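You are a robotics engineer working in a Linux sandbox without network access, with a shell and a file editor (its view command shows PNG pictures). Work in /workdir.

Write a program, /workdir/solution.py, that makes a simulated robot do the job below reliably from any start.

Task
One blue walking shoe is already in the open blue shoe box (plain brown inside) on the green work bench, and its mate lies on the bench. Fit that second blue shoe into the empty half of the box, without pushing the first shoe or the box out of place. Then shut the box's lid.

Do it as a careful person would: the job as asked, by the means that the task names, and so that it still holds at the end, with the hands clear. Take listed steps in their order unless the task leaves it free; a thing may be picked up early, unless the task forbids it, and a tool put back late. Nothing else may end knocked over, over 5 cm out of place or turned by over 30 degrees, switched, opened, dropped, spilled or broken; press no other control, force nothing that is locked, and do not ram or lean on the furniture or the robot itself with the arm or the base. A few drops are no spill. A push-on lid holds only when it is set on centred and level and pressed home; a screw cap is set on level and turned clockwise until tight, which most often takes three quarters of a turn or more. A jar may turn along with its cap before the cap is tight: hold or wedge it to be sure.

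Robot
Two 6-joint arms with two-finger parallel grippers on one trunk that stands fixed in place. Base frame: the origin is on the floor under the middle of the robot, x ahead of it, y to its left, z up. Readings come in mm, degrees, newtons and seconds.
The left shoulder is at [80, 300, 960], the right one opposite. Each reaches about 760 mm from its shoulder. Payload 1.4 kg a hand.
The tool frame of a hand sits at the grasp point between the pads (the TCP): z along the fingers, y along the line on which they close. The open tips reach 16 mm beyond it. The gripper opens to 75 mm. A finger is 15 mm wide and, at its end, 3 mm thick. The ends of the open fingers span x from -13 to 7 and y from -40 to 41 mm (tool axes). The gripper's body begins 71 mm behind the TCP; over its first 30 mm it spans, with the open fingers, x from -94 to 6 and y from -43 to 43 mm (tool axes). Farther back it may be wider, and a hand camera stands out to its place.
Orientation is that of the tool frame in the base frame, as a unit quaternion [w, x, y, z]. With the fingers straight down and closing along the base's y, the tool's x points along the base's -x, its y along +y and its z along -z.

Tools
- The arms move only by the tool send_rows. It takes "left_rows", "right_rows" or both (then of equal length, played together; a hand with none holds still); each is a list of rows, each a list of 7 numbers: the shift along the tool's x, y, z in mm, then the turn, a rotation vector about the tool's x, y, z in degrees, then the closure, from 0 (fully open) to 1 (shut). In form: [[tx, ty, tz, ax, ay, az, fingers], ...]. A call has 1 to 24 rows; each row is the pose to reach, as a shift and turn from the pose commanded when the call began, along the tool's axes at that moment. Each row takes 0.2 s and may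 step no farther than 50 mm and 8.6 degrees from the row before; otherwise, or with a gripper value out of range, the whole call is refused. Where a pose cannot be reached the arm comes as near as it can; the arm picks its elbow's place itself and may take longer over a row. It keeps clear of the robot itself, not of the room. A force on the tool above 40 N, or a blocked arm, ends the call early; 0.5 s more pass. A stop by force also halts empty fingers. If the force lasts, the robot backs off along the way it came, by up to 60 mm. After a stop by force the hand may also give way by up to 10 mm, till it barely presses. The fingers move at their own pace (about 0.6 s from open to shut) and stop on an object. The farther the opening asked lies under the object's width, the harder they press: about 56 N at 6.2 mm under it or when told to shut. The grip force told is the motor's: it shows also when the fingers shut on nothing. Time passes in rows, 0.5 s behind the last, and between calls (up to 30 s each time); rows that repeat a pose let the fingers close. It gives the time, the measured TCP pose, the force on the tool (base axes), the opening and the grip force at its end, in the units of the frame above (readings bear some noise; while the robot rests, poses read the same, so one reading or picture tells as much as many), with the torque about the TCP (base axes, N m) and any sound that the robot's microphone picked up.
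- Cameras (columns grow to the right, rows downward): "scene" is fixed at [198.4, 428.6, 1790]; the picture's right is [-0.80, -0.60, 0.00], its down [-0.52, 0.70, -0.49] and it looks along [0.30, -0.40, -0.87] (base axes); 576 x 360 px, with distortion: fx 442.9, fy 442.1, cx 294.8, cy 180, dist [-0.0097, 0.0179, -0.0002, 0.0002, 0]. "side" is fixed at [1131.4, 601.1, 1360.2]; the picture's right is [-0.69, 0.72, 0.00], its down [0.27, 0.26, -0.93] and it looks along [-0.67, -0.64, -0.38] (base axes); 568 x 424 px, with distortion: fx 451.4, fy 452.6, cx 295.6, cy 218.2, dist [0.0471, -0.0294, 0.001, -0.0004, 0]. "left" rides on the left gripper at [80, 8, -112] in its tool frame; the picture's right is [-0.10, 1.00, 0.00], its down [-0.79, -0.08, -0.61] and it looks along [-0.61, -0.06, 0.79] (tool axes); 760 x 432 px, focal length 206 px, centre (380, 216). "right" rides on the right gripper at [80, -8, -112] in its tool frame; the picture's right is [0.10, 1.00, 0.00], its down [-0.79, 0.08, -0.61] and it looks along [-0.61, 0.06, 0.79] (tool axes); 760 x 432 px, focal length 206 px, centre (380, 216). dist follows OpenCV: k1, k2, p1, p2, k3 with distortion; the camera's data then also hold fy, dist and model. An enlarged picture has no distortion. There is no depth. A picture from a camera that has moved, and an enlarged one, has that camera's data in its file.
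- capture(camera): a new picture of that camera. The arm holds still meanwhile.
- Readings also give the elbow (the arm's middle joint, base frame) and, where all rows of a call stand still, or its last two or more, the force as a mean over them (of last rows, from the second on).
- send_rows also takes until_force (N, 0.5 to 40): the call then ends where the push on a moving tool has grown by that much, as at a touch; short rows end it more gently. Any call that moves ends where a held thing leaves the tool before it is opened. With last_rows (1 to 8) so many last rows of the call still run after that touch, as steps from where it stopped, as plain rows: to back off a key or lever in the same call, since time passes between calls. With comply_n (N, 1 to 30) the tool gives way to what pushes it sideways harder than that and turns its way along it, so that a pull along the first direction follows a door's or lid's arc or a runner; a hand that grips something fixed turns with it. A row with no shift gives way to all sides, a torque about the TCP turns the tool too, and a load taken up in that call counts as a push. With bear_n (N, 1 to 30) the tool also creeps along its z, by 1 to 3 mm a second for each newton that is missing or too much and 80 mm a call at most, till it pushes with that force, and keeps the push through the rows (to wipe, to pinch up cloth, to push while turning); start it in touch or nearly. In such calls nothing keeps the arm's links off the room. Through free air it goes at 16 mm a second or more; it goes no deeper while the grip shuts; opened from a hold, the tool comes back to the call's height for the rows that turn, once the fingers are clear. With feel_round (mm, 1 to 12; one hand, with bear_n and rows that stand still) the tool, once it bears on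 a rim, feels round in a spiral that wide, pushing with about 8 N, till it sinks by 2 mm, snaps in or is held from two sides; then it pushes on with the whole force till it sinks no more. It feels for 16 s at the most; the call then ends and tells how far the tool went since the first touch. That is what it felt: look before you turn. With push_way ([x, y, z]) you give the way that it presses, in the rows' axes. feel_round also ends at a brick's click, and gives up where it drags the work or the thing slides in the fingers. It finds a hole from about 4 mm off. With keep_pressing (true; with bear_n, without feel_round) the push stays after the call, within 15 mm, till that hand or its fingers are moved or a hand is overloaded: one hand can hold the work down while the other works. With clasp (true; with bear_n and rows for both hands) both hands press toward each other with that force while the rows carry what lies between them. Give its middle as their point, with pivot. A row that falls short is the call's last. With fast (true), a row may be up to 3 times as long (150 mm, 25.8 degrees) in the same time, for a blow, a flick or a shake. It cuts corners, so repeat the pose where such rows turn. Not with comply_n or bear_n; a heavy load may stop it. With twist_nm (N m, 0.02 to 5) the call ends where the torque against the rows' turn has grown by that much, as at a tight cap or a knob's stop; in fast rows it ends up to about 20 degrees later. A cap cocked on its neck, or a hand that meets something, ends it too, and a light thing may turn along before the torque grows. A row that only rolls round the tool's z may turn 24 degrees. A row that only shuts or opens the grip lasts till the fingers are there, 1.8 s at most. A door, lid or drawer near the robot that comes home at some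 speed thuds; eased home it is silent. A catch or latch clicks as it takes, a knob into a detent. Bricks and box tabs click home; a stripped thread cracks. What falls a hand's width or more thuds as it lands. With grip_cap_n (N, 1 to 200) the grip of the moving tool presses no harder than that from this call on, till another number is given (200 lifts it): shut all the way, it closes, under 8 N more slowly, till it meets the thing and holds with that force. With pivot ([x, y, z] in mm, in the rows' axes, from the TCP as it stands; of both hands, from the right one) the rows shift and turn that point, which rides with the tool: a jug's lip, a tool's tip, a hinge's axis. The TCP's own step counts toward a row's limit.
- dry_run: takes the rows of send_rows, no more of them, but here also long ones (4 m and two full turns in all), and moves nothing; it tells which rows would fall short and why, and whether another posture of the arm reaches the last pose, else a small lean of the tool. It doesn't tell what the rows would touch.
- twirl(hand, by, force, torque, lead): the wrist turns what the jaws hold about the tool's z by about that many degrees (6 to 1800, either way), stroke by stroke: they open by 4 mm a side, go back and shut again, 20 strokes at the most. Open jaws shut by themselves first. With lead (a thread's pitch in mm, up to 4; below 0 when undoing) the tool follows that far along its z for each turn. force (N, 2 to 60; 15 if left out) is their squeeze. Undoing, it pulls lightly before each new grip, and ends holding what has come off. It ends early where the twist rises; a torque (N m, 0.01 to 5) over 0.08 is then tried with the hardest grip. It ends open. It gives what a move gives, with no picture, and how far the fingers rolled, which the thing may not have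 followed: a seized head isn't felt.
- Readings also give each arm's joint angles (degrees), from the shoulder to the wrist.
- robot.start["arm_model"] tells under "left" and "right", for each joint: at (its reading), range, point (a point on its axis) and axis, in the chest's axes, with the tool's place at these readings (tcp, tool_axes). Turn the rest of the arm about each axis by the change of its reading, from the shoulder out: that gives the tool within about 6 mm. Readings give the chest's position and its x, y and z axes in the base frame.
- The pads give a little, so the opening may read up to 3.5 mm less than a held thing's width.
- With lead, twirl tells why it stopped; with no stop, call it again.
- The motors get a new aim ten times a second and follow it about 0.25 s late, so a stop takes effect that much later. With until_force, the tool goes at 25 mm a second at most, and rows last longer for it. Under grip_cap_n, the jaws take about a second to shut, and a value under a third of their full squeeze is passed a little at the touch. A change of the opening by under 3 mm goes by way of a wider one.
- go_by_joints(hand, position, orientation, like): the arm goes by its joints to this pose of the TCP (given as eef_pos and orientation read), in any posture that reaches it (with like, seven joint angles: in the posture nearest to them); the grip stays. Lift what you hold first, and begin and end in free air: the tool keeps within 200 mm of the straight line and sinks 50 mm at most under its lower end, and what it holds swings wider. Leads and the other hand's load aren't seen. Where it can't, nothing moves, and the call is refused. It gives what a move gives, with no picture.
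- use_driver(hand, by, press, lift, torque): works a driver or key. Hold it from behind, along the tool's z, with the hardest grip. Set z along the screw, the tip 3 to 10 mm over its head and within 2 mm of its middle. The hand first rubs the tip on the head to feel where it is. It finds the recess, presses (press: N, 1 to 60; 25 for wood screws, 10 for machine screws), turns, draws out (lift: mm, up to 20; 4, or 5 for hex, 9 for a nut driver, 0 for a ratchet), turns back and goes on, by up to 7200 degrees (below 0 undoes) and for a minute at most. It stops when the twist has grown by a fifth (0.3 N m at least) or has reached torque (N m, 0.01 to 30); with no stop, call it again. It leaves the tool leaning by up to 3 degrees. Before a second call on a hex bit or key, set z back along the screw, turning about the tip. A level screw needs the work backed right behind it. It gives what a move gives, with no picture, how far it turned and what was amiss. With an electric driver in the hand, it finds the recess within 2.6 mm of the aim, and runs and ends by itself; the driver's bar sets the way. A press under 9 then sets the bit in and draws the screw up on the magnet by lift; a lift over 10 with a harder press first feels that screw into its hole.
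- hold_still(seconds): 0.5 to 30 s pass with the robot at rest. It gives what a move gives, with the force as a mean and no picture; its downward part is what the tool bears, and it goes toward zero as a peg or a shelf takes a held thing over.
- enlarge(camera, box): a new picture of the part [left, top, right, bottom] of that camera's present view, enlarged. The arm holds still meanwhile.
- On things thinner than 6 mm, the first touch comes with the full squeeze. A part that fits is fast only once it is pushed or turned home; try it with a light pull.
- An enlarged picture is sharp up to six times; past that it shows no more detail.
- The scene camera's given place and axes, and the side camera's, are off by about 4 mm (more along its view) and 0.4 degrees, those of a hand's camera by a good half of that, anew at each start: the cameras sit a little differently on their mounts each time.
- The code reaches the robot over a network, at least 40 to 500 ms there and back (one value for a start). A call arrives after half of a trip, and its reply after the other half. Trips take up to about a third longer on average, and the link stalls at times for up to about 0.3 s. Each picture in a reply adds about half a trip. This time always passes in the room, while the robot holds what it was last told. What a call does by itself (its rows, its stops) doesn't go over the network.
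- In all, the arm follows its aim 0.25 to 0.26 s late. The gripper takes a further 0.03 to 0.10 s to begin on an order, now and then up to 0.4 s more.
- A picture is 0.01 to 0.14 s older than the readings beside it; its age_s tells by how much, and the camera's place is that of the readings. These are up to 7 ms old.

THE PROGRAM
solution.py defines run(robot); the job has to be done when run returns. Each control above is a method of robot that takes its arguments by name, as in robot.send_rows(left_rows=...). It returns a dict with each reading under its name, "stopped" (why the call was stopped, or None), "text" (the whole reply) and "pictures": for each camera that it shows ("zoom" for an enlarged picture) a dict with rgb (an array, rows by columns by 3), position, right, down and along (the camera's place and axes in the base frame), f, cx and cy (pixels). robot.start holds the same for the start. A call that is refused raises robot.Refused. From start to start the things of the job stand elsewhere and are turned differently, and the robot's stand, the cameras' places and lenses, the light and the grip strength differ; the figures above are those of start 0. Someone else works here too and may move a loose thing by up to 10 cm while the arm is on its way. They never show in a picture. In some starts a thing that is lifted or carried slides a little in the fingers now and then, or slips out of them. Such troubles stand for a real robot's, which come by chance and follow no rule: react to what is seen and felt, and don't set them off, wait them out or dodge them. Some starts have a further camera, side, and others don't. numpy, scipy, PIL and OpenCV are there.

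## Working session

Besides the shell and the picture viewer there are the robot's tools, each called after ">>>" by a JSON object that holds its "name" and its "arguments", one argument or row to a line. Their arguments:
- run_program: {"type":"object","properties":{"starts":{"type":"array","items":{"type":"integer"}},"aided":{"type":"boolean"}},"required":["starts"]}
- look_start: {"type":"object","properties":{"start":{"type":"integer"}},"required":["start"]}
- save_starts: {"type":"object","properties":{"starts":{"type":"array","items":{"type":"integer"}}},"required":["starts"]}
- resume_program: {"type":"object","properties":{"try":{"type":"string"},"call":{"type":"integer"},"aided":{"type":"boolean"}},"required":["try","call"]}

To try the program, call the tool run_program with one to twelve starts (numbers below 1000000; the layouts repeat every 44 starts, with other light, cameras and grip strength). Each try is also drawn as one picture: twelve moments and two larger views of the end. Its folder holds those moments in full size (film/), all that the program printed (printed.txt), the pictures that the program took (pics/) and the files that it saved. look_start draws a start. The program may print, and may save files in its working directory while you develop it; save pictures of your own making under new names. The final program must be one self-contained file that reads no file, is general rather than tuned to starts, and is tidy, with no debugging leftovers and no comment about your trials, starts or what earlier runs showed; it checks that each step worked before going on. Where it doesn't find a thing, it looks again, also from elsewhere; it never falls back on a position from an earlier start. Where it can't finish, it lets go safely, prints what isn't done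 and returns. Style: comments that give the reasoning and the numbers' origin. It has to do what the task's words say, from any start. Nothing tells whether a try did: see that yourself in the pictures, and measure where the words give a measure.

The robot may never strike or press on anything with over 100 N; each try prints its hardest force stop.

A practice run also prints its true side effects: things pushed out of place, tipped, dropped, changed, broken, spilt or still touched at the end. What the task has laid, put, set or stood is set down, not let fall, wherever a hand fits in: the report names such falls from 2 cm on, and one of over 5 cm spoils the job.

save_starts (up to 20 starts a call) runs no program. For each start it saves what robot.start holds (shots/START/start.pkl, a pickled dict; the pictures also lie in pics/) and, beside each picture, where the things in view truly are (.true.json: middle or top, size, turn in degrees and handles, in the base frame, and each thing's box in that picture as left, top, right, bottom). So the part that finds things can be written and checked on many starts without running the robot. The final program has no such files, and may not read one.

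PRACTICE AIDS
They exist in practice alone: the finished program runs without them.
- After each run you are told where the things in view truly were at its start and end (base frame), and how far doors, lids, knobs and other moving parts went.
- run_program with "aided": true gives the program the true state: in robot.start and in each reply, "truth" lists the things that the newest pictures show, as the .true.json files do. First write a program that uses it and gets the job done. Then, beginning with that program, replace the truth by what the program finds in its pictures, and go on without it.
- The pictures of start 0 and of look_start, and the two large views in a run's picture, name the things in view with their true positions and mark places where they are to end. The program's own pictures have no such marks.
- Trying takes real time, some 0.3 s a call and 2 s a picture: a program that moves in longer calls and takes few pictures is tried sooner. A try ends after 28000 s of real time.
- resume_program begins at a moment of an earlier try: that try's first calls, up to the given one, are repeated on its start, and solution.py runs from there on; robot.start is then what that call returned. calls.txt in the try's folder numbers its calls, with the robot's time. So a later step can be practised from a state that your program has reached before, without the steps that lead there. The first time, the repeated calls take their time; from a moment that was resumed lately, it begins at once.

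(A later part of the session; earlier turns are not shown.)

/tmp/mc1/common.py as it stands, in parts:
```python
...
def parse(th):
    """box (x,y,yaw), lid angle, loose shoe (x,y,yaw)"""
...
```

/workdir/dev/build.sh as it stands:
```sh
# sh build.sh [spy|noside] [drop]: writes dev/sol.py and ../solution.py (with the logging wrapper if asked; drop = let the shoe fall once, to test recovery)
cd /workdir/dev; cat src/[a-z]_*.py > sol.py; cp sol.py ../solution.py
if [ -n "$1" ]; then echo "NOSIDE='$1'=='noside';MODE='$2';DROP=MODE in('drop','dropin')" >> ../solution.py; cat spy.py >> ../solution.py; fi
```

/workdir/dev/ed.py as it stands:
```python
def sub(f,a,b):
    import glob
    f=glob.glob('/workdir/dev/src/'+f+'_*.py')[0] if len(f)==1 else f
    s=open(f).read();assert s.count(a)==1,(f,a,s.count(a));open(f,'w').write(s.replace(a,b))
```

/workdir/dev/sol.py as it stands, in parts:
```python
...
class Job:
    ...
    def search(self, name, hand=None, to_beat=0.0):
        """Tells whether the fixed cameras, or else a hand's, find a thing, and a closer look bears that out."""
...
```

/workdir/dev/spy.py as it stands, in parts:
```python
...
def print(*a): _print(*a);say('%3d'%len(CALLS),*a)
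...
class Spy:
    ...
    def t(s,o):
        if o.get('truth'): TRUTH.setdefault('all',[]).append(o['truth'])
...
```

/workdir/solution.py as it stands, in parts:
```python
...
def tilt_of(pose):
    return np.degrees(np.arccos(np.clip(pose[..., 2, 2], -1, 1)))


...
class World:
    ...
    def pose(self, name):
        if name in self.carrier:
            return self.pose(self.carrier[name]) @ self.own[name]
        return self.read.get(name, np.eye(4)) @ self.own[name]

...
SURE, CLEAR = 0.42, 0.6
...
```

```bash
cd /workdir/runs; for s in 961 962 963 964 965 966 967; do echo == $s; grep -A7 "DEV DROP" 039_start$s/dbg.txt | cut -c1-170 | tail -7; done
```

```text
== 961
 53 look sc.bo=0.41/149 sc.sh=0.08/313 si.bo=0.88/685 si.sh=0.13/135
 58 look sc.bo=0.26/66 sc.sh=0.19/257 si.bo=0.93/305 si.sh=0.15/95
 63 look sc.bo=0.43/57 sc.sh=0.64/296 si.bo=0.94/119 si.sh=0.54/178
 71 look box[0.1 0.1 0.5] lid+1 shoe[-2.2  1.   0.9 -1.1  0.5] sc.bo=0.40/62 sc.sh=0.64/289 si.bo=0.94/119 si.sh=0.52/180 ri.bo=0.71/162 ri.sh=0.72/63
route 1.2 right [-1,180,15,-58,7.0] None 798
 79 look box[-0.  -0.1  0.7] lid+1 shoe[-2.1  0.4  0.9 -1.4  0.5] sc.bo=0.61/28 sc.sh=0.64/279 si.bo=0.94/117 si.sh=0.50/181 ri.bo=0.74/65 ri.sh=0.86/110
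 85 look box[-0.9 -0.1  0.6] lid+1 shoe[-2.2  0.5  1.4 -1.3  0.4] sc.bo=0.60/28 sc.sh=0.67/229 si.bo=0.94/117 si.sh=0.52/184 ri.bo=0.71/72 ri.sh=0.87/127
== 962
159 look sc.bo=0.73/379 sc.sh=0.11/114 si.bo=0.90/519
164 look sc.bo=0.42/104 sc.sh=0.45/70 si.bo=0.72/112 si.sh=0.08/52
169 look sc.bo=0.66/52 sc.sh=0.81/179 si.bo=0.61/64
177 look box[ 0.3  6.9 -0.8] lid+2 shoe[ 2.4 -0.9  0.  -0.3  1.4] sc.bo=0.72/47 sc.sh=0.87/184 si.bo=0.49/63 le.bo=0.41/145 le.sh=0.81/71
route 1.0 left [-1,0,25,-52,22] None 682
185 look box[ 0.1  4.  -0.7] lid+2 shoe[ 0.5  0.4  2.6 -0.1  1. ] sc.bo=0.73/69 sc.sh=0.87/184 si.bo=0.46/53 le.bo=0.66/111 le.sh=0.70/123
191 look box[ 4.1  4.9 -0.6] lid+2 shoe[1.  8.1 9.3 1.7 1.2] sc.bo=0.64/66 sc.sh=0.83/142 si.bo=0.52/51 le.bo=0.54/111 le.sh=0.66/137
== 963
211 look sc.bo=0.74/351 sc.sh=0.77/237 si.bo=0.68/279 si.sh=0.78/413
route 1.1 right [-1,0,45,-66,7.0] None 1881
218 look sc.bo=0.98/61 sc.sh=0.75/136 si.sh=0.77/362 ri.bo=0.65/91 ri.sh=0.69/112
224 look box[-0.5 -0.   1.3] lid-0 shoe[ 9.9 -4.   0.  -1.8  0. ] sc.bo=0.97/57 sc.sh=0.76/118 si.sh=0.77/307 ri.bo=0.70/86 ri.sh=0.72/142
235 look box[-0.1 -0.8  0.6] lid-3 shoe[ 4.9 -0.2  6.2 -0.4  0.5] sc.bo=0.97/66 sc.sh=0.70/86 si.sh=0.72/271 ri.bo=0.75/65 ri.sh=0.71/95
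242 look box[-1.6  5.1 -0.1] lid+1 shoe[ 2.4  1.4  5.1 -1.7 -1.1] sc.bo=0.67/226 sc.sh=0.78/35 si.bo=0.66/201 si.sh=0.84/103 ri.bo=0.80/113 ri.sh=0.74/100
248 look box[-2.   5.8 -0. ] lid+1 shoe[ 0.7  2.2  4.9 -1.8  1.2] sc.bo=0.66/227 sc.sh=0.78/47 si.bo=0.68/182 si.sh=0.86/113 ri.bo=0.64/65 ri.sh=0.73/102
== 964
 49 look sc.bo=0.50/366 sc.sh=0.15/260 si.bo=0.61/304 si.sh=0.04/357
 54 look sc.bo=0.35/142 sc.sh=0.48/146 si.bo=0.25/81 si.sh=0.03/191
 59 look sc.bo=0.74/80 sc.sh=0.82/195 si.bo=0.87/34 si.sh=0.75/310
route 0.8 left [1,0,45,-66,7.0] None 780
 66 look box[ 0.3  2.2 -0. ] lid+1 shoe[-0.8  0.7  1.4 -0.6  0.9] sc.bo=0.74/82 sc.sh=0.82/188 si.bo=0.86/34 si.sh=0.76/309 le.bo=0.86/60 le.sh=0.73/127
 71 look box[0.6 2.5 0. ] lid+1 shoe[-1.1  0.8  1.2 -0.6  0.9] sc.bo=0.75/80 sc.sh=0.81/177 si.bo=0.87/35 si.sh=0.77/288 le.bo=0.85/63 le.sh=0.73/127
 81 look box[ 0.8  2.2 -0.2] lid+1 shoe[-1.   0.7  1.1  0.3  0.9] sc.bo=0.64/94 sc.sh=0.75/140 si.bo=0.73/50 si.sh=0.73/253 le.bo=0.77/85 le.sh=0.77/102
== 965
 92 look sc.bo=0.61/260 sc.sh=0.05/231 si.bo=0.73/404 si.sh=0.09/493
 97 look sc.bo=0.66/113 sc.sh=0.16/172 si.bo=0.85/148 si.sh=0.48/414
102 look sc.bo=0.72/109 sc.sh=0.86/219 si.bo=0.86/151 si.sh=0.85/351
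111 look box[-2.1  2.2  0.7] lid+1 shoe[-0.1 -3.4 -0.1 -0.8  0.6] sc.bo=0.74/118 sc.sh=0.86/209 si.bo=0.89/31 si.sh=0.88/188 le.bo=0.73/80 le.sh=0.83/89
116 look box[-0.6  5.5  0.6] lid+1 shoe[-1.1 -2.   1.4 -0.5  0.8] sc.bo=0.55/177 sc.sh=0.89/115 si.bo=0.63/241 si.sh=0.92/163
119 see_lid 151
125 look box[1.  5.5 0.6] lid+1 shoe[-1.5 -1.9  1.4 -0.3  2.5] sc.bo=0.56/140 sc.sh=0.90/93 si.bo=0.65/171 si.sh=0.91/106 ri.bo=0.76/116
== 966
 54 look box[4.3 4.  0.1] lid+1 shoe[-1.5  0.4  1.5 -0.5 -0.8] sc.bo=0.76/23 sc.sh=0.72/217 si.bo=0.43/92 si.sh=0.69/271 ri.sh=0.60/79
 67 look sc.bo=0.75/206 sc.sh=0.75/352 si.bo=0.60/438 si.sh=0.67/311
route 2.2 right [1,180,25,-58,7.0] (array([ 455., -380.]), 60) 133
 74 look box[ 7.7  5.6 -0.8] lid+1 shoe[ 0.6 -2.7  0.  -0.3  0. ] sc.bo=0.70/36 sc.sh=0.76/296 si.bo=0.35/74 si.sh=0.71/314 ri.sh=0.85/111
 79 look box[ 2.1  6.2 -0.5] lid+1 shoe[-14.4  37.7   0.   -2.9   0. ] sc.bo=0.74/36 sc.sh=0.26/269 si.bo=0.33/65 si.sh=0.16/290 ri.sh=0.63/98
 85 look box[ 6.6  4.9 -0.8] lid+1 shoe[ 2.  -2.2  0.   0.7  0. ] sc.bo=0.65/19 sc.sh=0.75/277 si.sh=0.69/285 ri.sh=0.86/101
 85 Looking again: the shoe is no longer where it was.
== 967
 74 look sc.bo=0.84/85 si.bo=0.84/370 sc.sh=0.77/227 si.sh=0.74/327
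route 3.4 right [-1,180,25,-38,22] (array([ 405., -410.]), 60) 1027
route 3.4 right [-1,180,25,-38,22] (array([ 405., -440.]), -100) 1161
 81 look sc.sh=0.74/190 si.sh=0.80/352 ri.sh=0.89/142
 86 look sc.sh=0.69/146 si.sh=0.79/327 ri.sh=0.92/112
 97 look sc.sh=0.67/68 si.sh=0.74/265 ri.sh=0.73/80
102 look sc.sh=0.18/124 si.sh=0.15/263 ri.sh=0.26/76
```

```bash
cd /workdir/dev; sh build.sh; cat src/a_geometry.py src/b_shapes.py src/c_arm.py; awk 'length>120{print FILENAME": "FNR": "length}' ../solution.py; wc ../solution.py
```

```text
"""Put the second blue shoe into the empty half of the shoe box and shut the lid.

Shapes of the box and the shoes are fitted to the camera pictures.  The same fit tells how far the
cameras and hands are from where they are read.  The shoe is pinched by the wall of its collar, which
leaves room for the fingers inside the box.  The arms are short, so a planner chooses hand and pinch;
where no single pinch serves, it has the shoe set down on the bench and taken anew.  A fingertip then
swings the lid over.  Each step ends with a look, and is done again if it has not worked.

Units: mm and degrees.
"""
import contextlib
import itertools
from collections import namedtuple

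import cv2
import numpy as np
from scipy import ndimage
from scipy.interpolate import CubicSpline
from scipy.spatial import ConvexHull
from scipy.spatial.distance import cdist
from scipy.spatial.transform import Rotation


class Trouble(Exception):
    """A step of the job could not be done."""


# ---------------------------------------------------------------------------------------------
# Poses: 4 x 4 matrices.  All helpers take stacks of them as well.
# ---------------------------------------------------------------------------------------------

X, Y, Z = np.eye(3)
inverse = np.linalg.inv


def length(vectors):
    return np.linalg.norm(vectors, axis=-1)


def shift(vector):
    vector = np.asarray(vector, float)
    pose = np.tile(np.eye(4), vector.shape[:-1] + (1, 1))
    pose[..., :3, 3] = vector
    return pose


def turn(vector):
    """The pose that turns by a rotation vector."""
    vector = np.asarray(vector, float)
    pose = shift(np.zeros_like(vector))
    matrices = Rotation.from_rotvec(vector.reshape(-1, 3), degrees=True).as_matrix()
    pose[..., :3, :3] = matrices.reshape(vector.shape + (3,))
    return pose


def about(axis, angle):
    return turn(np.multiply.outer(angle, axis))


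def turn_of(pose):
    return Rotation.from_matrix(pose[..., :3, :3]).as_rotvec(degrees=True)


def place_of(pose):
    return pose[..., :3, 3]


def tilt_of(pose):
    return np.degrees(np.arccos(np.clip(pose[..., 2, 2], -1, 1)))


def heading_of(pose):
    return np.degrees(np.arctan2(pose[..., 1, 0], pose[..., 0, 0]))


def apply(pose, points):
    return np.asarray(points, float) @ np.swapaxes(pose[..., :3, :3], -1, -2) + pose[..., None, :3, 3]


def turned_in_place(pose, vector):
    """The pose turned about its own origin by a rotation vector in the base's axes."""
    return shift(place_of(pose)) @ turn(vector) @ shift(-place_of(pose)) @ pose


def between(first, last, count):
    """So many poses on the straight way from one pose to another, both included."""
    part = np.linspace(0, 1, count)
    swing = np.multiply.outer(part, turn_of(inverse(first) @ last))
    return shift(np.multiply.outer(part, place_of(last) - place_of(first))) @ first @ turn(swing)


def grid(*axes):
    return np.array(list(itertools.product(*axes)), float)


# ---------------------------------------------------------------------------------------------
# The things.  Their sizes were measured in enlarged pictures.
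# ---------------------------------------------------------------------------------------------

BENCH_Z = 780.0

# Box frame: origin under its middle, x along it, the hinge on the +y side.
BOX_X, BOX_Y, BOX_H = 156.0, 111.0, 106.0       # half length, half width, height
CARD_THICKNESS = 4.0
BAND = (8.0, 38.0)                              # heights of the cream band round the blue walls
HINGE_H = 112.0                                 # of the shut lid's upper face
LID_DEPTH = 212.0                               # from the hinge to the fold of its tuck-in flap
FLAP_INSET, FLAP_DEPTH = 6.5, 28.0              # the flap is narrower than the lid by the inset a side
LID_BAND = (148.0, 192.0)                       # the lid's cream band, from the hinge
LID_OPEN = 151.0                                # where the hinge ends
LID_UPRIGHT = 100.0                             # the fold's friction holds the lid from 70 to 110
LID_LEANING = 122.0                             # well behind that, so it falls right open
LID_TIPPED = 52.0                               # well ahead of it, so its own weight takes it home
LID_SHUT = 3.5                                  # half the angle at which it would stand on its flap

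# Shoe frame: origin under its middle, toe to +x.  Rings from the sole up to the collar's inner
# edge, each as x, half width and z at nine stations from the toe to the heel.
SHOE_RINGS = np.array([
    [[125, 113, 79, 36, -9, -53, -91, -116, -125],
     [0, 27, 42, 42.5, 35, 33.5, 34, 23, 0], [6.5, 4, 1.5, 1.5, 2, 1.5, 1, 1, 1]],
    [[125, 113, 79, 36, -9, -54, -91, -117, -125],
     [0, 27, 42, 43, 35, 33, 33.5, 22.5, 0], [16.5, 14, 11.5, 11.5, 12, 11.5, 11, 10.5, 10.5]],
    [[122, 110, 78, 36, -8, -53, -90, -114, -122],
     [0, 24.5, 39, 39.5, 32, 30.5, 31, 21, 0], [22, 20, 17.5, 17.5, 18, 17.5, 17, 16.5, 16]],
    [[103, 91, 63, 23, -19, -59, -92, -115, -122],
     [0, 20, 33.5, 37, 31.5, 30.5, 30.5, 19, 0], [45, 44.5, 42.5, 39.5, 36, 34, 35, 36, 36.5]],
    [[54, 46, 26, -2, -35, -66, -94, -114, -121],
     [0, 12, 23, 29, 30.5, 31, 28, 17.5, 0], [58.5, 56.5, 54.5, 54.5, 52, 51, 54, 57, 57.5]],
    [[-1, -5, -16, -31, -50, -72, -94, -112, -119],
     [0, 9.5, 17.5, 23, 26, 25.5, 21.5, 12.5, 0], [78, 77.5, 73.5, 69.5, 66.5, 67, 71, 76, 78]],
    [[-5, -9, -18, -33, -50, -71, -92, -108, -114],
     [0, 8.5, 15, 20, 22.5, 22, 18, 10, 0], [76, 74.5, 70.5, 66, 63.5, 64, 68.5, 74, 76.5]],
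]).transpose(0, 2, 1)
SHOE_BEND = [0.7, 1.9, 4.3, 2.7, -2.6]          # the middle line's y: a polynomial in x / 125 ...
SHOE_LEAN = 0.036                               # ... plus so much of z
SHOE_MIDDLE = np.array([0.0, 0.0, 35.0])
RING_POINTS = 32

# A shoe in the box's frame: in the middle of either half, with its toe to either end.
IN_BOX = np.array([shift([0, half * (BOX_Y - CARD_THICKNESS) / 2, CARD_THICKNESS]) @ about(Z, heading)
                   for half in (1, -1) for heading in (0, 180)])

UNKNOWN, BLUE, WHITE, DARK, CARD = range(5)     # what a face looks like


def on_bench(x, y, heading):
    return shift(np.stack(np.broadcast_arrays(x, y, BENCH_Z), -1)) @ about(Z, heading)


def stood_up(pose):
    return on_bench(*place_of(pose)[:2], heading_of(pose))


def lid_frame(box, angle):
    """Origin in the hinge's middle; the lid lies along -y, and z points out of its blue face."""
    return box @ shift([0, BOX_Y, HINGE_H]) @ about(-X, angle)


class Mesh:
    """Triangles with a look for either side, and their edges with the faces that meet there."""

    def __init__(self, points, quads, fronts, backs):
        self.points = np.asarray(points, float)
        self.faces = np.asarray(quads)[:, [[0, 1, 2], [0, 2, 3]]].reshape(-1, 3)
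        self.front, self.back = np.repeat(fronts, 2), np.repeat(backs, 2)
        beside = {}
        for index, face in enumerate(self.faces):
            for edge in itertools.combinations(sorted(face), 2):
                beside.setdefault(edge, []).append(index)
        self.edges = np.array(list(beside))
        self.beside = np.array([(faces[0], faces[-1]) for faces in beside.values()])

    @classmethod
    def of_panels(cls, panels):
        corners, fronts, backs = zip(*panels)
        points, index = np.unique(np.reshape(corners, (-1, 3)), axis=0, return_inverse=True)
        return cls(points, index.reshape(-1, 4), fronts, backs)


def shoe_surface():
    """The right shoe as rings of points, from the bottom up."""
    closed = np.concatenate([SHOE_RINGS, (SHOE_RINGS * [1, -1, 1])[:, -2::-1]], axis=1)
    stations = np.linspace(0, 1, closed.shape[1])
    rings = CubicSpline(stations, closed, axis=1, bc_type="periodic")(np.arange(RING_POINTS) / RING_POINTS)
    upper = CubicSpline(np.arange(4), rings[2:6])(np.linspace(0, 3, 8))
    rings = np.concatenate([rings[:2], upper, rings[6:]])
    rings[..., 1] += np.polyval(SHOE_BEND, rings[..., 0] / 125) + SHOE_LEAN * rings[..., 2]
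    return rings


def shoe_mesh(rings):
    """White up to the third ring, blue above it and dark inside."""
    n = RING_POINTS
    sole = [(i, n - 1 - i, n - 2 - i, i + 1) for i in range(n // 2 - 1)]
    sides = [(j + i, j + (i + 1) % n, j + n + (i + 1) % n, j + n + i)
             for j in range(0, n * (len(rings) - 1), n) for i in range(n)]
    fronts = [WHITE] * (len(sole) + 2 * n) + [BLUE] * (len(sides) - 2 * n)
    return Mesh(rings.reshape(-1, 3), sole + sides, fronts, [DARK] * len(fronts))


def box_mesh():
    corners = [(-BOX_X, -BOX_Y), (BOX_X, -BOX_Y), (BOX_X, BOX_Y), (-BOX_X, BOX_Y)]
    heights = (0, *BAND, BOX_H)
    panels = [([(*corner, 0) for corner in corners[::-1]], BLUE, CARD)]
    for a, b in zip(corners, corners[1:] + corners[:1]):
        for low, high, look in zip(heights, heights[1:], (BLUE, WHITE, BLUE)):
            panels.append(([(*a, low), (*b, low), (*b, high), (*a, high)], look, CARD))
    return Mesh.of_panels(panels)


def lid_mesh():
    x, y = BOX_X - FLAP_INSET, -LID_DEPTH
    panels = [([(-x, y, -FLAP_DEPTH), (x, y, -FLAP_DEPTH), (x, y, 0), (-x, y, 0)], CARD, CARD)]
    depths = (0, *LID_BAND, LID_DEPTH)
    for near, far, look in zip(depths, depths[1:], (BLUE, WHITE, BLUE)):
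        panels.append(([(-BOX_X, -far, 0), (BOX_X, -far, 0), (BOX_X, -near, 0), (-BOX_X, -near, 0)], look, CARD))
    return Mesh.of_panels(panels)


SHOE_SURFACE = shoe_surface()
RIGHT_SHOE = shoe_mesh(SHOE_SURFACE)
LEFT_SHOE = shoe_mesh(SHOE_SURFACE[:, ::-1] * [1, -1, 1])
BOX, LID = box_mesh(), lid_mesh()

# For clearances, things at rest are blocks (low corner, high corner) and moving ones are balls.
WALL_BLOCKS = [((-BOX_X, -BOX_Y, 0), (BOX_X, CARD_THICKNESS - BOX_Y, BOX_H)),
               ((-BOX_X, BOX_Y - CARD_THICKNESS, 0), (BOX_X, BOX_Y, BOX_H)),
               ((-BOX_X, -BOX_Y, 0), (CARD_THICKNESS - BOX_X, BOX_Y, BOX_H)),
               ((BOX_X - CARD_THICKNESS, -BOX_Y, 0), (BOX_X, BOX_Y, BOX_H))]
LID_BLOCKS = [((-BOX_X, -LID_DEPTH, -2), (BOX_X, 0, 2)),
              ((-BOX_X, -LID_DEPTH, -FLAP_DEPTH), (BOX_X, FLAP_INSET - LID_DEPTH, 0))]
SHOE_BLOCKS = [((-125, -35, 0), (5, 33, 78)), ((0, -44, 0), (125, 44, 40)), ((0, -30, 0), (80, 30, 66))]
SHOE_BALLS = np.concatenate([
    np.c_[SHOE_SURFACE[1, :, :2] * [0.93, 0.8], np.full((RING_POINTS, 2), 9.0)],
    [(-95, 0, 48, 30), (-60, 0, 36, 33), (-15, 0, 42, 35), (25, 0, 35, 35), (60, 0, 29, 29), (95, 3, 25, 24)]])


# ---------------------------------------------------------------------------------------------
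# The arms.  Lengths and ranges are those of robot.start["arm_model"].  A posture is six angles,
# counted alike for both arms: swing, shoulder, elbow, wrist pitch, wrist yaw and roll.
# ---------------------------------------------------------------------------------------------

SIDE = {"left": 1, "right": -1}
OTHER = {"left": "right", "right": "left"}
SHOULDER_OUT, UPPER_ARM, FOREARM, WRIST = 20.0, 264.0, 252.2, 74.0
ELBOW_STRAIGHT = 13.76      # the forearm is cranked, so the elbow reads this when the arm is straight
WRIST_TO_TCP = np.array([44.0, 0.0, 166.3])
# The elbow stops 14 degrees short of straight, where small steps would need large swings.
LOWEST = np.array([-120, -70, ELBOW_STRAIGHT + 14, -88, -88, -118])
HIGHEST = np.array([120, 118, 175, 88, 88, 118])
# Roughly how far the hand travels for a degree of each joint.
MM_PER_DEGREE = np.array([8.0, 8.0, 6.5, 4.5, 3.5, 2.5])
FULL_GAP = 75.0

# Balls (x, y, z, radius) that cover the hand, in the tool frame, after the gripper's given sizes and its
# outline in pictures.  A finger is a wedge that widens toward -x; its y counts outward from its pad.
FINGER_BALLS = np.array([(x, y, z, radius) for z, y, radius, xs in (
    (13, 1.5, 3.5, (-8, 1)), (2, 3, 5, (-13, -1)), (-12, 5, 6.5, (-24, -12, -1)),
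    (-27, 8, 9, (-37, -20, -4)), (-45, 12, 12, (-52, -30, -6)), (-60, 13, 13, (-80, -56, -32, -6))) for x in xs])
BODY_BALLS = np.array([(x, y, -68, 13) for x in (-81, -56, -32, -6) for y in (-30, 30)]
                      + [(-84, 0, -88, 18), (-8, 0, -68, 15)]
                      + [(-44, 0, z, 31) for z in (-95, -120, -145, -175)]
                      + [(x, 0, -120, 8) for x in range(-4, 70, 14)])       # the camera's stalk
FINGERS = 2 * len(FINGER_BALLS)         # an arm's balls begin with so many for the fingers,
HAND = FINGERS + len(BODY_BALLS) + 1    # and with so many for the whole hand and its camera
FOOT_BALLS = np.array([(0, 0, -60, 42), (15, 0, 0, 48)])        # about arm_base
TRUNK_FRONT = 170.0
TRUNK_BLOCKS = [((-100, -430, 0), (TRUNK_FRONT, 430, 875)), ((-65, -30, 0), (0, 30, 2000))]     # beam and mast


def arm_base(hand):
    return np.array([60.0, 300.0 * SIDE[hand], 960.0])


def arm_frames(hand, posture):
    """Poses of the shoulder, the elbow, the wrist's pitch and yaw joints, and the tool."""
    swing, lift, bend, pitch, yaw, roll = np.moveaxis(np.asarray(posture, float), -1, 0)
    shoulder = shift(arm_base(hand)) @ about(Z, swing) @ shift(SHOULDER_OUT * X) @ about(Y, lift)
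    elbow = shoulder @ shift(UPPER_ARM * Z) @ about(Y, bend - ELBOW_STRAIGHT)
    wrist = elbow @ shift(FOREARM * Z) @ about(Y, pitch + ELBOW_STRAIGHT)
    palm = wrist @ shift(WRIST * Z)
    return shoulder, elbow, wrist, palm, palm @ about(-X, yaw) @ about(Z, roll) @ shift(WRIST_TO_TCP)


def tool_of(hand, posture):
    return arm_frames(hand, posture)[-1]


def posture_for(hand, tool):
    """The elbow-up posture for a tool pose.  Out of reach, the elbow comes out straight."""
    axes = tool[..., :3, :3]
    x, y, z = np.moveaxis(place_of(tool) - axes @ WRIST_TO_TCP - arm_base(hand), -1, 0)
    swing = np.arctan2(y, x)
    axes = about(-Z, np.degrees(swing))[..., :3, :3] @ axes
    yaw = np.arcsin(np.clip(axes[..., 1, 2], -1, 1))
    roll = np.arctan2(axes[..., 1, 0], axes[..., 1, 1])
    slope = np.arctan2(axes[..., 0, 2], axes[..., 2, 2]) % (2 * np.pi)
    out, up = np.hypot(x, y) - SHOULDER_OUT - WRIST * np.sin(slope), z - WRIST * np.cos(slope)
    cosine = (out ** 2 + up ** 2 - UPPER_ARM ** 2 - FOREARM ** 2) / (2 * UPPER_ARM * FOREARM)
    bend = np.arccos(np.clip(cosine, -1, 1))
    lift = np.arctan2(out, up) - np.arctan2(FOREARM * np.sin(bend), UPPER_ARM + FOREARM * np.cos(bend))
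    bend = bend + np.radians(ELBOW_STRAIGHT)
    return np.degrees(np.stack([swing, lift, bend, slope - lift - bend, yaw, roll], -1))


def slack_of(posture):
    """Degrees left to the nearest limit.  Near straight, the elbow's gain little reach, so count less."""
    return np.minimum((posture - LOWEST) * [1, 1, 0.45, 1, 1, 1], HIGHEST - posture).min(-1)


def travel(first, last):
    return length((last - first) * MM_PER_DEGREE)


def moved_balls(pose, balls):
    centres = apply(pose, balls[:, :3])
    return np.concatenate([centres, np.broadcast_to(balls[:, 3:], centres.shape[:-1] + (1,))], -1)


def hand_balls(hand, gap):
    finger = FINGER_BALLS + [0, gap / 2, 0, 0]
    fingers = np.stack([finger, finger * [1, -1, 1, 1]], 1).reshape(-1, 4)
    return np.concatenate([fingers, BODY_BALLS, [(90, 8 * SIDE[hand], -119, 17)]])


def arm_balls(hand, posture, gap):
    """Balls that cover a whole arm, in the base frame."""
    shoulder, elbow, _, palm, tool = arm_frames(hand, posture)
    upper_arm = np.array([(0, 0, 110, 34), (0, 0, 180, 34), (0, 0, UPPER_ARM, 50)])
    forearm = np.array([(-45, 0, 45, 42), (-35, 0, 105, 30), (-23, 0, 155, 30), (-11, 0, 205, 32),
                        (0, 0, FOREARM, 44)])
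    yaw_motor = np.array([(-60.0, 0, -4, 41)])
    return np.concatenate([moved_balls(tool, hand_balls(hand, gap)), moved_balls(palm, yaw_motor),
                           moved_balls(elbow, forearm), moved_balls(shoulder, upper_arm)], -2)


 1839 11854 95693 ../solution.py
```

```bash
cd /workdir/dev; python3 - <<'EOF'
import ast,re,collections
src=open('sol.py').read();t=ast.parse(src)
defs=set()
for n in t.body:
    if isinstance(n,(ast.FunctionDef,ast.ClassDef)):
        defs.add(n.name)
        if isinstance(n,ast.ClassDef): defs|={m.name for m in n.body if isinstance(m,ast.FunctionDef)}
    elif isinstance(n,ast.Assign):
        for x in n.targets:
            defs|={y.id for y in ast.walk(x) if isinstance(y,ast.Name)}
    elif isinstance(n,(ast.Import,ast.ImportFrom)): defs|={(a.asname or a.name) for a in n.names}
use=collections.Counter()
for n in ast.walk(t):
    if isinstance(n,ast.Name) and isinstance(n.ctx,ast.Load): use[n.id]+=1
    if isinstance(n,ast.Attribute): use[n.attr]+=1
print('unused',[d for d in defs if not use[d]])
for f in ast.walk(t):
    if isinstance(f,ast.FunctionDef):
        st={n.id for n in ast.walk(f) if isinstance(n,ast.Name) and isinstance(n.ctx,ast.Store)}|{a.arg for a in f.args.args}
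        ld={n.id for n in ast.walk(f) if isinstance(n,ast.Name) and isinstance(n.ctx,ast.Load)}
        u=st-ld-{'_','self'}
        if u: print(f.name,u)
import builtins
allst={n.id for n in ast.walk(t) if isinstance(n,ast.Name) and isinstance(n.ctx,ast.Store)}|{a.arg for a in ast.walk(t) if isinstance(a,ast.arg)}|defs|{f.name for f in ast.walk(t) if isinstance(f,ast.FunctionDef)}
print('undefined',{n.id for n in ast.walk(t) if isinstance(n,ast.Name)}-allst-set(dir(builtins)))
print([l for l in src.split('\n') if re.search(r'\b(trial|run \d|start \d|earlier|debug|TODO|truth|open\()',l)])
EOF
```

```text
unused ['run', '__init__']
undefined {'trouble'}
[]
```

```bash
cd /workdir/dev; cat > /tmp/e1.py <<'EOF'
from ed import sub
sub('g','''            # Furniture may hide a thing from a fixed camera, or leave a part of the shoe that looks like a toppled one.
            if tilt_of(self.world.pose(name)) > 1 if moved else seen < SURE:
''','''            lost, toppled = not moved and seen < SURE, moved and tilt_of(self.world.pose(name)) > 1
            # Furniture may hide a thing from a fixed camera, or leave a part of the shoe that seems a toppled one.
            if lost or toppled:
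''')
EOF
PYTHONPATH=. python3 /tmp/e1.py; sh build.sh; cp ../solution.py cand_040.py; python3 -c "import sol"; awk 'length>120' ../solution.py; grep -c "dev only" ../solution.py; md5sum ../solution.py
python3 - <<'EOF'
import random,os
random.seed(7)
used={int(r.split('start')[-1]) for r in os.listdir('/workdir/runs')}|set(map(int,os.listdir('/workdir/shots')))
L=list(range(44));random.shuffle(L)
S=[44*random.randrange(30,20000)+l for l in L];assert not used&set(S)
for i in range(0,44,11): print(S[i:i+11])
EOF
```

```text
0
b72813aa050bea9afff9f39ec50e55b9  ../solution.py
[538229, 141799, 791046, 91843, 815022, 87294, 298243, 717040, 767956, 617845, 454249]
[672623, 845574, 654684, 522632, 433531, 359499, 260492, 353268, 119350, 829515, 434227]
[758534, 715133, 496569, 648445, 416488, 879303, 106870, 171542, 739453, 604169, 239142]
[494485, 220472, 706328, 609335, 57822, 113246, 805952, 827467, 453665, 491709, 506196]
```

>>> {"name": "run_program", "arguments": {
  "starts": [538229,141799,791046,91843,815022,87294,298243,717040,767956,617845,454249]
}}

```text
start 538229: the program ran to its end; ended at 238 s after 179 calls; force stops 0; side effects: none; picture: runs/040_start538229/film.png
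truly, at the start (base frame, mm): walking shoe middle [609.0, -256.0, 819.0], turned -11.0 degrees; blue shoe box top [665.0, 135.0, 783.0], turned -7.0 degrees; blue shoe box lid middle [690.0, 346.0, 948.0], turned to 150.0 degrees (shut 0.0, open 150.0); right bench drawer middle [556.0, -287.0, 662.0], slid to 0.0 (shut 0.0, open 330.0); middle bench drawer middle [556.0, 220.0, 662.0], slid to 0.0 (shut 0.0, open 330.0); walking shoe middle [674.0, 187.0, 823.0], turned -7.0 degrees; blue shoe box middle [665.0, 135.0, 833.0], turned -7.0 degrees; sole brush middle [700.0, -405.0, 797.0], turned -70.0 degrees; school shoe middle [771.0, 475.0, 815.0], turned 4.0 degrees
truly, at the end (base frame, mm): walking shoe middle [652.0, 87.0, 823.0], turned -7.0 degrees; blue shoe box lid middle [664.0, 128.0, 887.0], turned to -0.0 degrees (shut 0.0, open 150.0)
truly, parts that move: blue shoe box lid turns from 0 (shut) to 150 (open) degrees: 150 at the start, -0 to 150 on the way, -0 at the end; right bench drawer slides from 0 (shut) to 330 (open) mm: 0 at the start, 0 to 0 on the way, 0 at the end; middle bench drawer slides from 0 (shut) to 330 (open) mm: 0 at the start, 0 to 0 on the way, 0 at the end; right small cupboard door turns from 0 (shut) to 112 (open) degrees: 0 at the start, 0 to 0 on the way, 0 at the end; left small cupboard door turns from 0 (shut) to 112 (open) degrees: 0 at the start, 0 to 0 on the way, 0 at the end; left bench drawer slides from 0 (shut) to 330 (open) mm: 0 at the start, 0 to 0 on the way, 0 at the end
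Done: both shoes are in the box, and its lid is shut.

start 141799: the program ran to its end; ended at 219 s after 143 calls; force stops 0; side effects: none; picture: runs/040_start141799/film.png
truly, at the start (base frame, mm): walking shoe middle [528.0, -280.0, 819.0], turned -47.0 degrees; blue shoe box top [665.0, 60.0, 783.0], turned 25.0 degrees; blue shoe box lid middle [575.0, 253.0, 948.0], turned to 150.0 degrees (shut 0.0, open 150.0); middle bench drawer middle [556.0, 220.0, 662.0], slid to 0.0 (shut 0.0, open 330.0); sole brush middle [700.0, -411.0, 797.0], turned -70.0 degrees; right bench drawer middle [556.0, -287.0, 662.0], slid to 0.0 (shut 0.0, open 330.0); walking shoe middle [645.0, 109.0, 823.0], turned 25.0 degrees; blue shoe box middle [665.0, 60.0, 833.0], turned 25.0 degrees
truly, at the end (base frame, mm): walking shoe middle [685.0, 17.0, 823.0], turned 25.0 degrees; blue shoe box lid middle [668.0, 54.0, 887.0], turned to -0.0 degrees (shut 0.0, open 150.0)
truly, parts that move: blue shoe box lid turns from 0 (shut) to 150 (open) degrees: 150 at the start, 0 to 150 on the way, -0 at the end; middle bench drawer slides from 0 (shut) to 330 (open) mm: 0 at the start, 0 to 0 on the way, 0 at the end; right bench drawer slides from 0 (shut) to 330 (open) mm: 0 at the start, 0 to 0 on the way, 0 at the end; right small cupboard door turns from 0 (shut) to 112 (open) degrees: 0 at the start, 0 to 0 on the way, 0 at the end; left small cupboard door turns from 0 (shut) to 112 (open) degrees: 0 at the start, 0 to 0 on the way, 0 at the end
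Done: both shoes are in the box, and its lid is shut.

start 791046: the program ran to its end; ended at 231 s after 168 calls; force stops 0; side effects: none; picture: runs/040_start791046/film.png
truly, at the start (base frame, mm): walking shoe middle [388.0, -243.0, 819.0], turned 49.0 degrees; blue shoe box lid middle [601.0, 244.0, 948.0], turned to 150.0 degrees (shut 0.0, open 150.0); right bench drawer middle [456.0, -287.0, 662.0], slid to 0.0 (shut 0.0, open 330.0); sole brush middle [600.0, -445.0, 797.0], turned -70.0 degrees; middle bench drawer middle [456.0, 220.0, 662.0], slid to 0.0 (shut 0.0, open 330.0); walking shoe middle [578.0, 86.0, 823.0], turned -9.0 degrees; olive duster middle [656.0, 334.0, 793.0], its own corners [[718.0, 396.0, 781.0], [599.0, 375.0, 782.0], [599.0, 305.0, 782.0], [720.0, 299.0, 782.0]], 36% lying open; blue shoe box middle [567.0, 34.0, 833.0], turned -9.0 degrees; school shoe middle [671.0, 475.0, 815.0], turned 4.0 degrees; steel water bowl middle [780.0, -505.0, 813.0], turned -90.0 degrees
truly, at the end (base frame, mm): walking shoe middle [562.0, -16.0, 823.0], turned -9.0 degrees; blue shoe box lid middle [566.0, 27.0, 887.0], turned to -0.0 degrees (shut 0.0, open 150.0)
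truly, parts that move: blue shoe box lid turns from 0 (shut) to 150 (open) degrees: 150 at the start, -0 to 150 on the way, -0 at the end; right bench drawer slides from 0 (shut) to 330 (open) mm: 0 at the start, 0 to 0 on the way, 0 at the end; middle bench drawer slides from 0 (shut) to 330 (open) mm: 0 at the start, 0 to 0 on the way, 0 at the end; left small cupboard door turns from 0 (shut) to 112 (open) degrees: 0 at the start, 0 to 0 on the way, 0 at the end; right small cupboard door turns from 0 (shut) to 112 (open) degrees: 0 at the start, 0 to 0 on the way, 0 at the end; left bench drawer slides from 0 (shut) to 330 (open) mm: 0 at the start, 0 to 0 on the way, 0 at the end
Looking again: the shoe is no longer where it was.
Done: both shoes are in the box, and its lid is shut.

start 91843: the program ran to its end; ended at 221 s after 144 calls; force stops 0; side effects: none; picture: runs/040_start91843/film.png
truly, at the start (base frame, mm): walking shoe middle [510.0, -330.0, 819.0], turned -167.0 degrees; blue shoe box top [525.0, -56.0, 783.0], turned -7.0 degrees; blue shoe box lid middle [553.0, 155.0, 948.0], turned to 150.0 degrees (shut 0.0, open 150.0); olive duster middle [656.0, 234.0, 793.0], its own corners [[718.0, 296.0, 781.0], [599.0, 275.0, 782.0], [599.0, 205.0, 782.0], [720.0, 199.0, 782.0]], 36% lying open; middle bench drawer middle [456.0, 120.0, 662.0], slid to 0.0 (shut 0.0, open 330.0); school shoe middle [671.0, 375.0, 815.0], turned 4.0 degrees; right bench drawer middle [456.0, -387.0, 662.0], slid to 0.0 (shut 0.0, open 330.0); sole brush middle [600.0, -475.0, 797.0], turned -70.0 degrees; walking shoe middle [535.0, -4.0, 823.0], turned -7.0 degrees; school shoe middle [669.0, 485.0, 815.0], turned 4.0 degrees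; tie of the olive duster middle [755.0, 230.0, 782.0]; blue shoe box middle [525.0, -56.0, 833.0], turned -7.0 degrees; left bench drawer middle [456.0, 627.0, 662.0], slid to 0.0 (shut 0.0, open 330.0); dark shoe brush middle [830.0, 230.0, 799.0], turned -84.0 degrees
truly, at the end (base frame, mm): walking shoe middle [522.0, -107.0, 823.0], turned 172.0 degrees; blue shoe box lid middle [524.0, -63.0, 887.0], turned to -0.0 degrees (shut 0.0, open 150.0)
truly, parts that move: blue shoe box lid turns from 0 (shut) to 150 (open) degrees: 150 at the start, -0 to 150 on the way, -0 at the end; middle bench drawer slides from 0 (shut) to 330 (open) mm: 0 at the start, 0 to 0 on the way, 0 at the end; right bench drawer slides from 0 (shut) to 330 (open) mm: 0 at the start, 0 to 0 on the way, 0 at the end; left bench drawer slides from 0 (shut) to 330 (open) mm: 0 at the start, 0 to 0 on the way, 0 at the end; right small cupboard door turns from 0 (shut) to 112 (open) degrees: 0 at the start, 0 to 0 on the way, 0 at the end; left small cupboard door turns from 0 (shut) to 112 (open) degrees: 0 at the start, 0 to 0 on the way, 0 at the end
Done: both shoes are in the box, and its lid is shut.

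start 815022: the program ran to its end; ended at 223 s after 143 calls; force stops 0; side effects: none; picture: runs/040_start815022/film.png
truly, at the start (base frame, mm): walking shoe middle [534.0, -299.0, 819.0], turned 25.0 degrees; blue shoe box top [611.0, 13.0, 783.0], turned 9.0 degrees; blue shoe box lid middle [577.0, 223.0, 948.0], turned to 150.0 degrees (shut 0.0, open 150.0); right bench drawer middle [506.0, -287.0, 662.0], slid to 0.0 (shut 0.0, open 330.0); middle bench drawer middle [506.0, 220.0, 662.0], slid to 0.0 (shut 0.0, open 330.0); sole brush middle [650.0, -543.0, 797.0], turned -70.0 degrees; blue shoe box middle [611.0, 13.0, 833.0], turned 9.0 degrees; walking shoe middle [605.0, 65.0, 823.0], turned 9.0 degrees
truly, at the end (base frame, mm): walking shoe middle [622.0, -37.0, 823.0], turned 9.0 degrees; blue shoe box lid middle [612.0, 6.0, 887.0], turned to -0.0 degrees (shut 0.0, open 150.0)
truly, parts that move: blue shoe box lid turns from 0 (shut) to 150 (open) degrees: 150 at the start, -0 to 150 on the way, -0 at the end; right bench drawer slides from 0 (shut) to 330 (open) mm: 0 at the start, 0 to 0 on the way, 0 at the end; middle bench drawer slides from 0 (shut) to 330 (open) mm: 0 at the start, 0 to 0 on the way, 0 at the end; right small cupboard door turns from 0 (shut) to 112 (open) degrees: 0 at the start, 0 to 0 on the way, 0 at the end; left small cupboard door turns from 0 (shut) to 112 (open) degrees: 0 at the start, 0 to 0 on the way, 0 at the end
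Done: both shoes are in the box, and its lid is shut.

start 87294: the program ran to its end; ended at 209 s after 144 calls; force stops 0; side effects: none; picture: runs/040_start87294/film.png
truly, at the start (base frame, mm): walking shoe middle [473.0, -393.0, 819.0], turned 140.0 degrees; blue shoe box lid middle [517.0, 138.0, 948.0], turned to 150.0 degrees (shut 0.0, open 150.0); middle bench drawer middle [556.0, 170.0, 662.0], slid to 0.0 (shut 0.0, open 330.0); walking shoe middle [586.0, -6.0, 823.0], turned 25.0 degrees; olive duster middle [756.0, 284.0, 793.0], its own corners [[818.0, 346.0, 781.0], [699.0, 325.0, 782.0], [699.0, 255.0, 782.0], [820.0, 249.0, 782.0]], 36% lying open; school shoe middle [771.0, 425.0, 815.0], turned 4.0 degrees; blue shoe box middle [605.0, -55.0, 833.0], turned 25.0 degrees; sole brush middle [700.0, -603.0, 797.0], turned -70.0 degrees; right bench drawer middle [556.0, -337.0, 662.0], slid to 0.0 (shut 0.0, open 330.0)
truly, at the end (base frame, mm): walking shoe middle [619.0, -103.0, 823.0], turned -155.0 degrees; blue shoe box lid middle [608.0, -61.0, 887.0], turned to -0.0 degrees (shut 0.0, open 150.0)
truly, parts that move: blue shoe box lid turns from 0 (shut) to 150 (open) degrees: 150 at the start, -0 to 150 on the way, -0 at the end; middle bench drawer slides from 0 (shut) to 330 (open) mm: 0 at the start, 0 to 0 on the way, 0 at the end; right bench drawer slides from 0 (shut) to 330 (open) mm: 0 at the start, 0 to 0 on the way, 0 at the end; right small cupboard door turns from 0 (shut) to 112 (open) degrees: 0 at the start, 0 to 0 on the way, 0 at the end; left small cupboard door turns from 0 (shut) to 112 (open) degrees: 0 at the start, 0 to 0 on the way, 0 at the end
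Done: both shoes are in the box, and its lid is shut.

start 298243: the program ran to its end; ended at 248 s after 165 calls; force stops 0; side effects: none; picture: runs/040_start298243/film.png
truly, at the start (base frame, mm): walking shoe middle [383.0, -243.0, 819.0], turned -53.0 degrees; blue shoe box top [495.0, 37.0, 783.0], turned -8.0 degrees; blue shoe box lid middle [525.0, 247.0, 948.0], turned to 150.0 degrees (shut 0.0, open 150.0); sole brush middle [600.0, -469.0, 797.0], turned -70.0 degrees; school shoe middle [671.0, 375.0, 815.0], turned 4.0 degrees; school shoe middle [669.0, 485.0, 815.0], turned 4.0 degrees; olive duster middle [656.0, 234.0, 793.0], its own corners [[718.0, 296.0, 781.0], [599.0, 275.0, 782.0], [599.0, 205.0, 782.0], [720.0, 199.0, 782.0]], 36% lying open; walking shoe middle [505.0, 89.0, 823.0], turned -8.0 degrees; blue shoe box middle [495.0, 37.0, 833.0], turned -8.0 degrees; middle bench drawer middle [456.0, 120.0, 662.0], slid to 0.0 (shut 0.0, open 330.0); flat sandal middle [674.0, 637.0, 807.0], turned -12.0 degrees; tie of the olive duster middle [755.0, 230.0, 782.0]; right small cupboard door middle [824.0, -319.0, 1002.0], turned to 0.0 degrees (shut 0.0, open 112.0)
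truly, at the end (base frame, mm): walking shoe middle [489.0, -13.0, 823.0], turned -8.0 degrees; blue shoe box lid middle [494.0, 30.0, 887.0], turned to -0.0 degrees (shut 0.0, open 150.0)
truly, parts that move: blue shoe box lid turns from 0 (shut) to 150 (open) degrees: 150 at the start, -0 to 150 on the way, -0 at the end; middle bench drawer slides from 0 (shut) to 330 (open) mm: 0 at the start, 0 to 0 on the way, 0 at the end; right small cupboard door turns from 0 (shut) to 112 (open) degrees: 0 at the start, 0 to 0 on the way, 0 at the end; right bench drawer slides from 0 (shut) to 330 (open) mm: 0 at the start, 0 to 0 on the way, 0 at the end; left small cupboard door turns from 0 (shut) to 112 (open) degrees: 0 at the start, 0 to 0 on the way, 0 at the end
Looking again: the shoe is no longer where it was.
Done: both shoes are in the box, and its lid is shut.

start 717040: the program ran to its end; ended at 234 s after 153 calls; force stops 0; side effects: none; picture: runs/040_start717040/film.png
truly, at the start (base frame, mm): walking shoe middle [588.0, -267.0, 819.0], turned 87.0 degrees; blue shoe box lid middle [687.0, 257.0, 948.0], turned to 150.0 degrees (shut 0.0, open 150.0); right bench drawer middle [556.0, -337.0, 662.0], slid to 0.0 (shut 0.0, open 330.0); middle bench drawer middle [556.0, 170.0, 662.0], slid to 0.0 (shut 0.0, open 330.0); walking shoe middle [637.0, 105.0, 823.0], turned -19.0 degrees; sole brush middle [700.0, -396.0, 797.0], turned -70.0 degrees; blue shoe box middle [617.0, 56.0, 833.0], turned -19.0 degrees; olive duster middle [756.0, 284.0, 793.0], its own corners [[818.0, 346.0, 781.0], [699.0, 325.0, 782.0], [699.0, 255.0, 782.0], [820.0, 249.0, 782.0]], 36% lying open; school shoe middle [771.0, 425.0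, 815.0], turned 4.0 degrees
truly, at the end (base frame, mm): walking shoe middle [606.0, 16.0, 823.0], turned 160.0 degrees; blue shoe box lid middle [615.0, 50.0, 887.0], turned to -0.0 degrees (shut 0.0, open 150.0)
truly, parts that move: blue shoe box lid turns from 0 (shut) to 150 (open) degrees: 150 at the start, -0 to 150 on the way, -0 at the end; right bench drawer slides from 0 (shut) to 330 (open) mm: 0 at the start, 0 to 0 on the way, 0 at the end; middle bench drawer slides from 0 (shut) to 330 (open) mm: 0 at the start, 0 to 0 on the way, 0 at the end; right small cupboard door turns from 0 (shut) to 112 (open) degrees: 0 at the start, 0 to 0 on the way, 0 at the end; left small cupboard door turns from 0 (shut) to 112 (open) degrees: 0 at the start, 0 to 0 on the way, 0 at the end; left bench drawer slides from 0 (shut) to 330 (open) mm: 0 at the start, 0 to 0 on the way, 0 at the end
Done: both shoes are in the box, and its lid is shut.

start 767956: the program ran to its end; ended at 297 s after 225 calls; force stops 0; side effects: none; picture: runs/040_start767956/film.png
truly, at the start (base frame, mm): walking shoe middle [490.0, -212.0, 819.0], turned 163.0 degrees; blue shoe box top [587.0, 97.0, 783.0], turned -14.0 degrees; blue shoe box lid middle [640.0, 303.0, 948.0], turned to 150.0 degrees (shut 0.0, open 150.0); right bench drawer middle [556.0, -287.0, 662.0], slid to 0.0 (shut 0.0, open 330.0); sole brush middle [700.0, -429.0, 797.0], turned -70.0 degrees; middle bench drawer middle [556.0, 220.0, 662.0], slid to 0.0 (shut 0.0, open 330.0); walking shoe middle [603.0, 147.0, 823.0], turned -14.0 degrees; blue shoe box middle [587.0, 97.0, 833.0], turned -14.0 degrees
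truly, at the end (base frame, mm): walking shoe middle [567.0, 51.0, 823.0], turned -15.0 degrees; blue shoe box top [587.0, 97.0, 783.0], turned -14.0 degrees; blue shoe box lid middle [585.0, 90.0, 887.0], turned to -0.0 degrees (shut 0.0, open 150.0)
truly, parts that move: blue shoe box lid turns from 0 (shut) to 150 (open) degrees: 150 at the start, -0 to 150 on the way, -0 at the end; right bench drawer slides from 0 (shut) to 330 (open) mm: 0 at the start, 0 to 0 on the way, 0 at the end; middle bench drawer slides from 0 (shut) to 330 (open) mm: 0 at the start, 0 to 0 on the way, 0 at the end; right small cupboard door turns from 0 (shut) to 112 (open) degrees: 0 at the start, 0 to 0 on the way, 0 at the end; left small cupboard door turns from 0 (shut) to 112 (open) degrees: 0 at the start, 0 to 0 on the way, 0 at the end
Looking again: the shoe has slid to the fingers' ends.
Done: both shoes are in the box, and its lid is shut.

start 617845: the program ran to its end; ended at 527 s after 312 calls; force stops 0; side effects: none; picture: runs/040_start617845/film.png
truly, at the start (base frame, mm): walking shoe middle [507.0, -320.0, 819.0], turned 151.0 degrees; blue shoe box top [567.0, 28.0, 783.0], turned 164.0 degrees; blue shoe box lid middle [510.0, -177.0, 948.0], turned to 150.0 degrees (shut 0.0, open 150.0); middle bench drawer middle [506.0, 170.0, 662.0], slid to 0.0 (shut 0.0, open 330.0); olive duster middle [706.0, 284.0, 793.0], its own corners [[768.0, 346.0, 781.0], [649.0, 325.0, 782.0], [649.0, 255.0, 782.0], [770.0, 249.0, 782.0]], 36% lying open; blue shoe box middle [567.0, 28.0, 833.0], turned 164.0 degrees; school shoe middle [721.0, 425.0, 815.0], turned 4.0 degrees; walking shoe middle [550.0, -22.0, 823.0], turned 164.0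 degrees; sole brush middle [650.0, -487.0, 797.0], turned -70.0 degrees; right bench drawer middle [506.0, -337.0, 662.0], slid to 0.0 (shut 0.0, open 330.0); school shoe middle [719.0, 535.0, 815.0], turned 4.0 degrees; tie of the olive duster middle [805.0, 280.0, 782.0]
truly, at the end (base frame, mm): walking shoe middle [573.0, 72.0, 823.0], turned -19.0 degrees; blue shoe box lid middle [569.0, 35.0, 887.0], turned to -0.0 degrees (shut 0.0, open 150.0)
truly, parts that move: blue shoe box lid turns from 0 (shut) to 150 (open) degrees: 150 at the start, -0 to 150 on the way, -0 at the end; middle bench drawer slides from 0 (shut) to 330 (open) mm: 0 at the start, 0 to 0 on the way, 0 at the end; right bench drawer slides from 0 (shut) to 330 (open) mm: 0 at the start, 0 to 0 on the way, 0 at the end; right small cupboard door turns from 0 (shut) to 112 (open) degrees: 0 at the start, 0 to 0 on the way, 0 at the end; left small cupboard door turns from 0 (shut) to 112 (open) degrees: 0 at the start, 0 to 0 on the way, 0 at the end
Looking again: the shoe is no longer where it was.
Looking again: the shoe slipped out of the fingers.
Looking again: the right arm did not get there (stopped in row 1 (right hand): the held thing left the tool; the commanded pose is now the measured one).
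Done: both shoes are in the box, and its lid is shut.

start 454249: the program ran to its end; ended at 340 s after 234 calls; force stops 0; side effects: none; picture: runs/040_start454249/film.png
truly, at the start (base frame, mm): walking shoe middle [478.0, -339.0, 819.0], turned -152.0 degrees; blue shoe box top [486.0, -38.0, 783.0], turned -21.0 degrees; blue shoe box lid middle [564.0, 160.0, 948.0], turned to 150.0 degrees (shut 0.0, open 150.0); sole brush middle [499.0, -530.0, 797.0], turned -70.0 degrees; middle bench drawer middle [456.0, 170.0, 662.0], slid to 0.0 (shut 0.0, open 330.0); right bench drawer middle [456.0, -337.0, 662.0], slid to 0.0 (shut 0.0, open 330.0); olive duster middle [656.0, 284.0, 793.0], its own corners [[718.0, 346.0, 781.0], [599.0, 325.0, 782.0], [599.0, 255.0, 782.0], [720.0, 249.0, 782.0]], 36% lying open; walking shoe middle [508.0, 10.0, 823.0], turned -21.0 degrees; blue shoe box middle [486.0, -38.0, 833.0], turned -21.0 degrees; school shoe middle [671.0, 425.0, 815.0], turned 4.0 degrees; school shoe middle [669.0, 535.0, 815.0], turned 4.0 degrees
truly, at the end (base frame, mm): walking shoe middle [470.0, -85.0, 823.0], turned -21.0 degrees; blue shoe box lid middle [483.0, -44.0, 887.0], turned to -0.0 degrees (shut 0.0, open 150.0); sole brush middle [499.0, -530.0, 797.0], turned -70.0 degrees
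truly, parts that move: blue shoe box lid turns from 0 (shut) to 150 (open) degrees: 150 at the start, -0 to 150 on the way, -0 at the end; middle bench drawer slides from 0 (shut) to 330 (open) mm: 0 at the start, 0 to 0 on the way, 0 at the end; right bench drawer slides from 0 (shut) to 330 (open) mm: 0 at the start, 0 to 0 on the way, 0 at the end; right small cupboard door turns from 0 (shut) to 112 (open) degrees: 0 at the start, 0 to 0 on the way, 0 at the end; left small cupboard door turns from 0 (shut) to 112 (open) degrees: 0 at the start, 0 to 0 on the way, 0 at the end
Looking again: the right arm did not get there (stopped in row 7 (right hand): the held thing left the tool; the commanded pose is now the measured one).
Looking again: the shoe is no longer where it was.
Done: both shoes are in the box, and its lid is shut.
```

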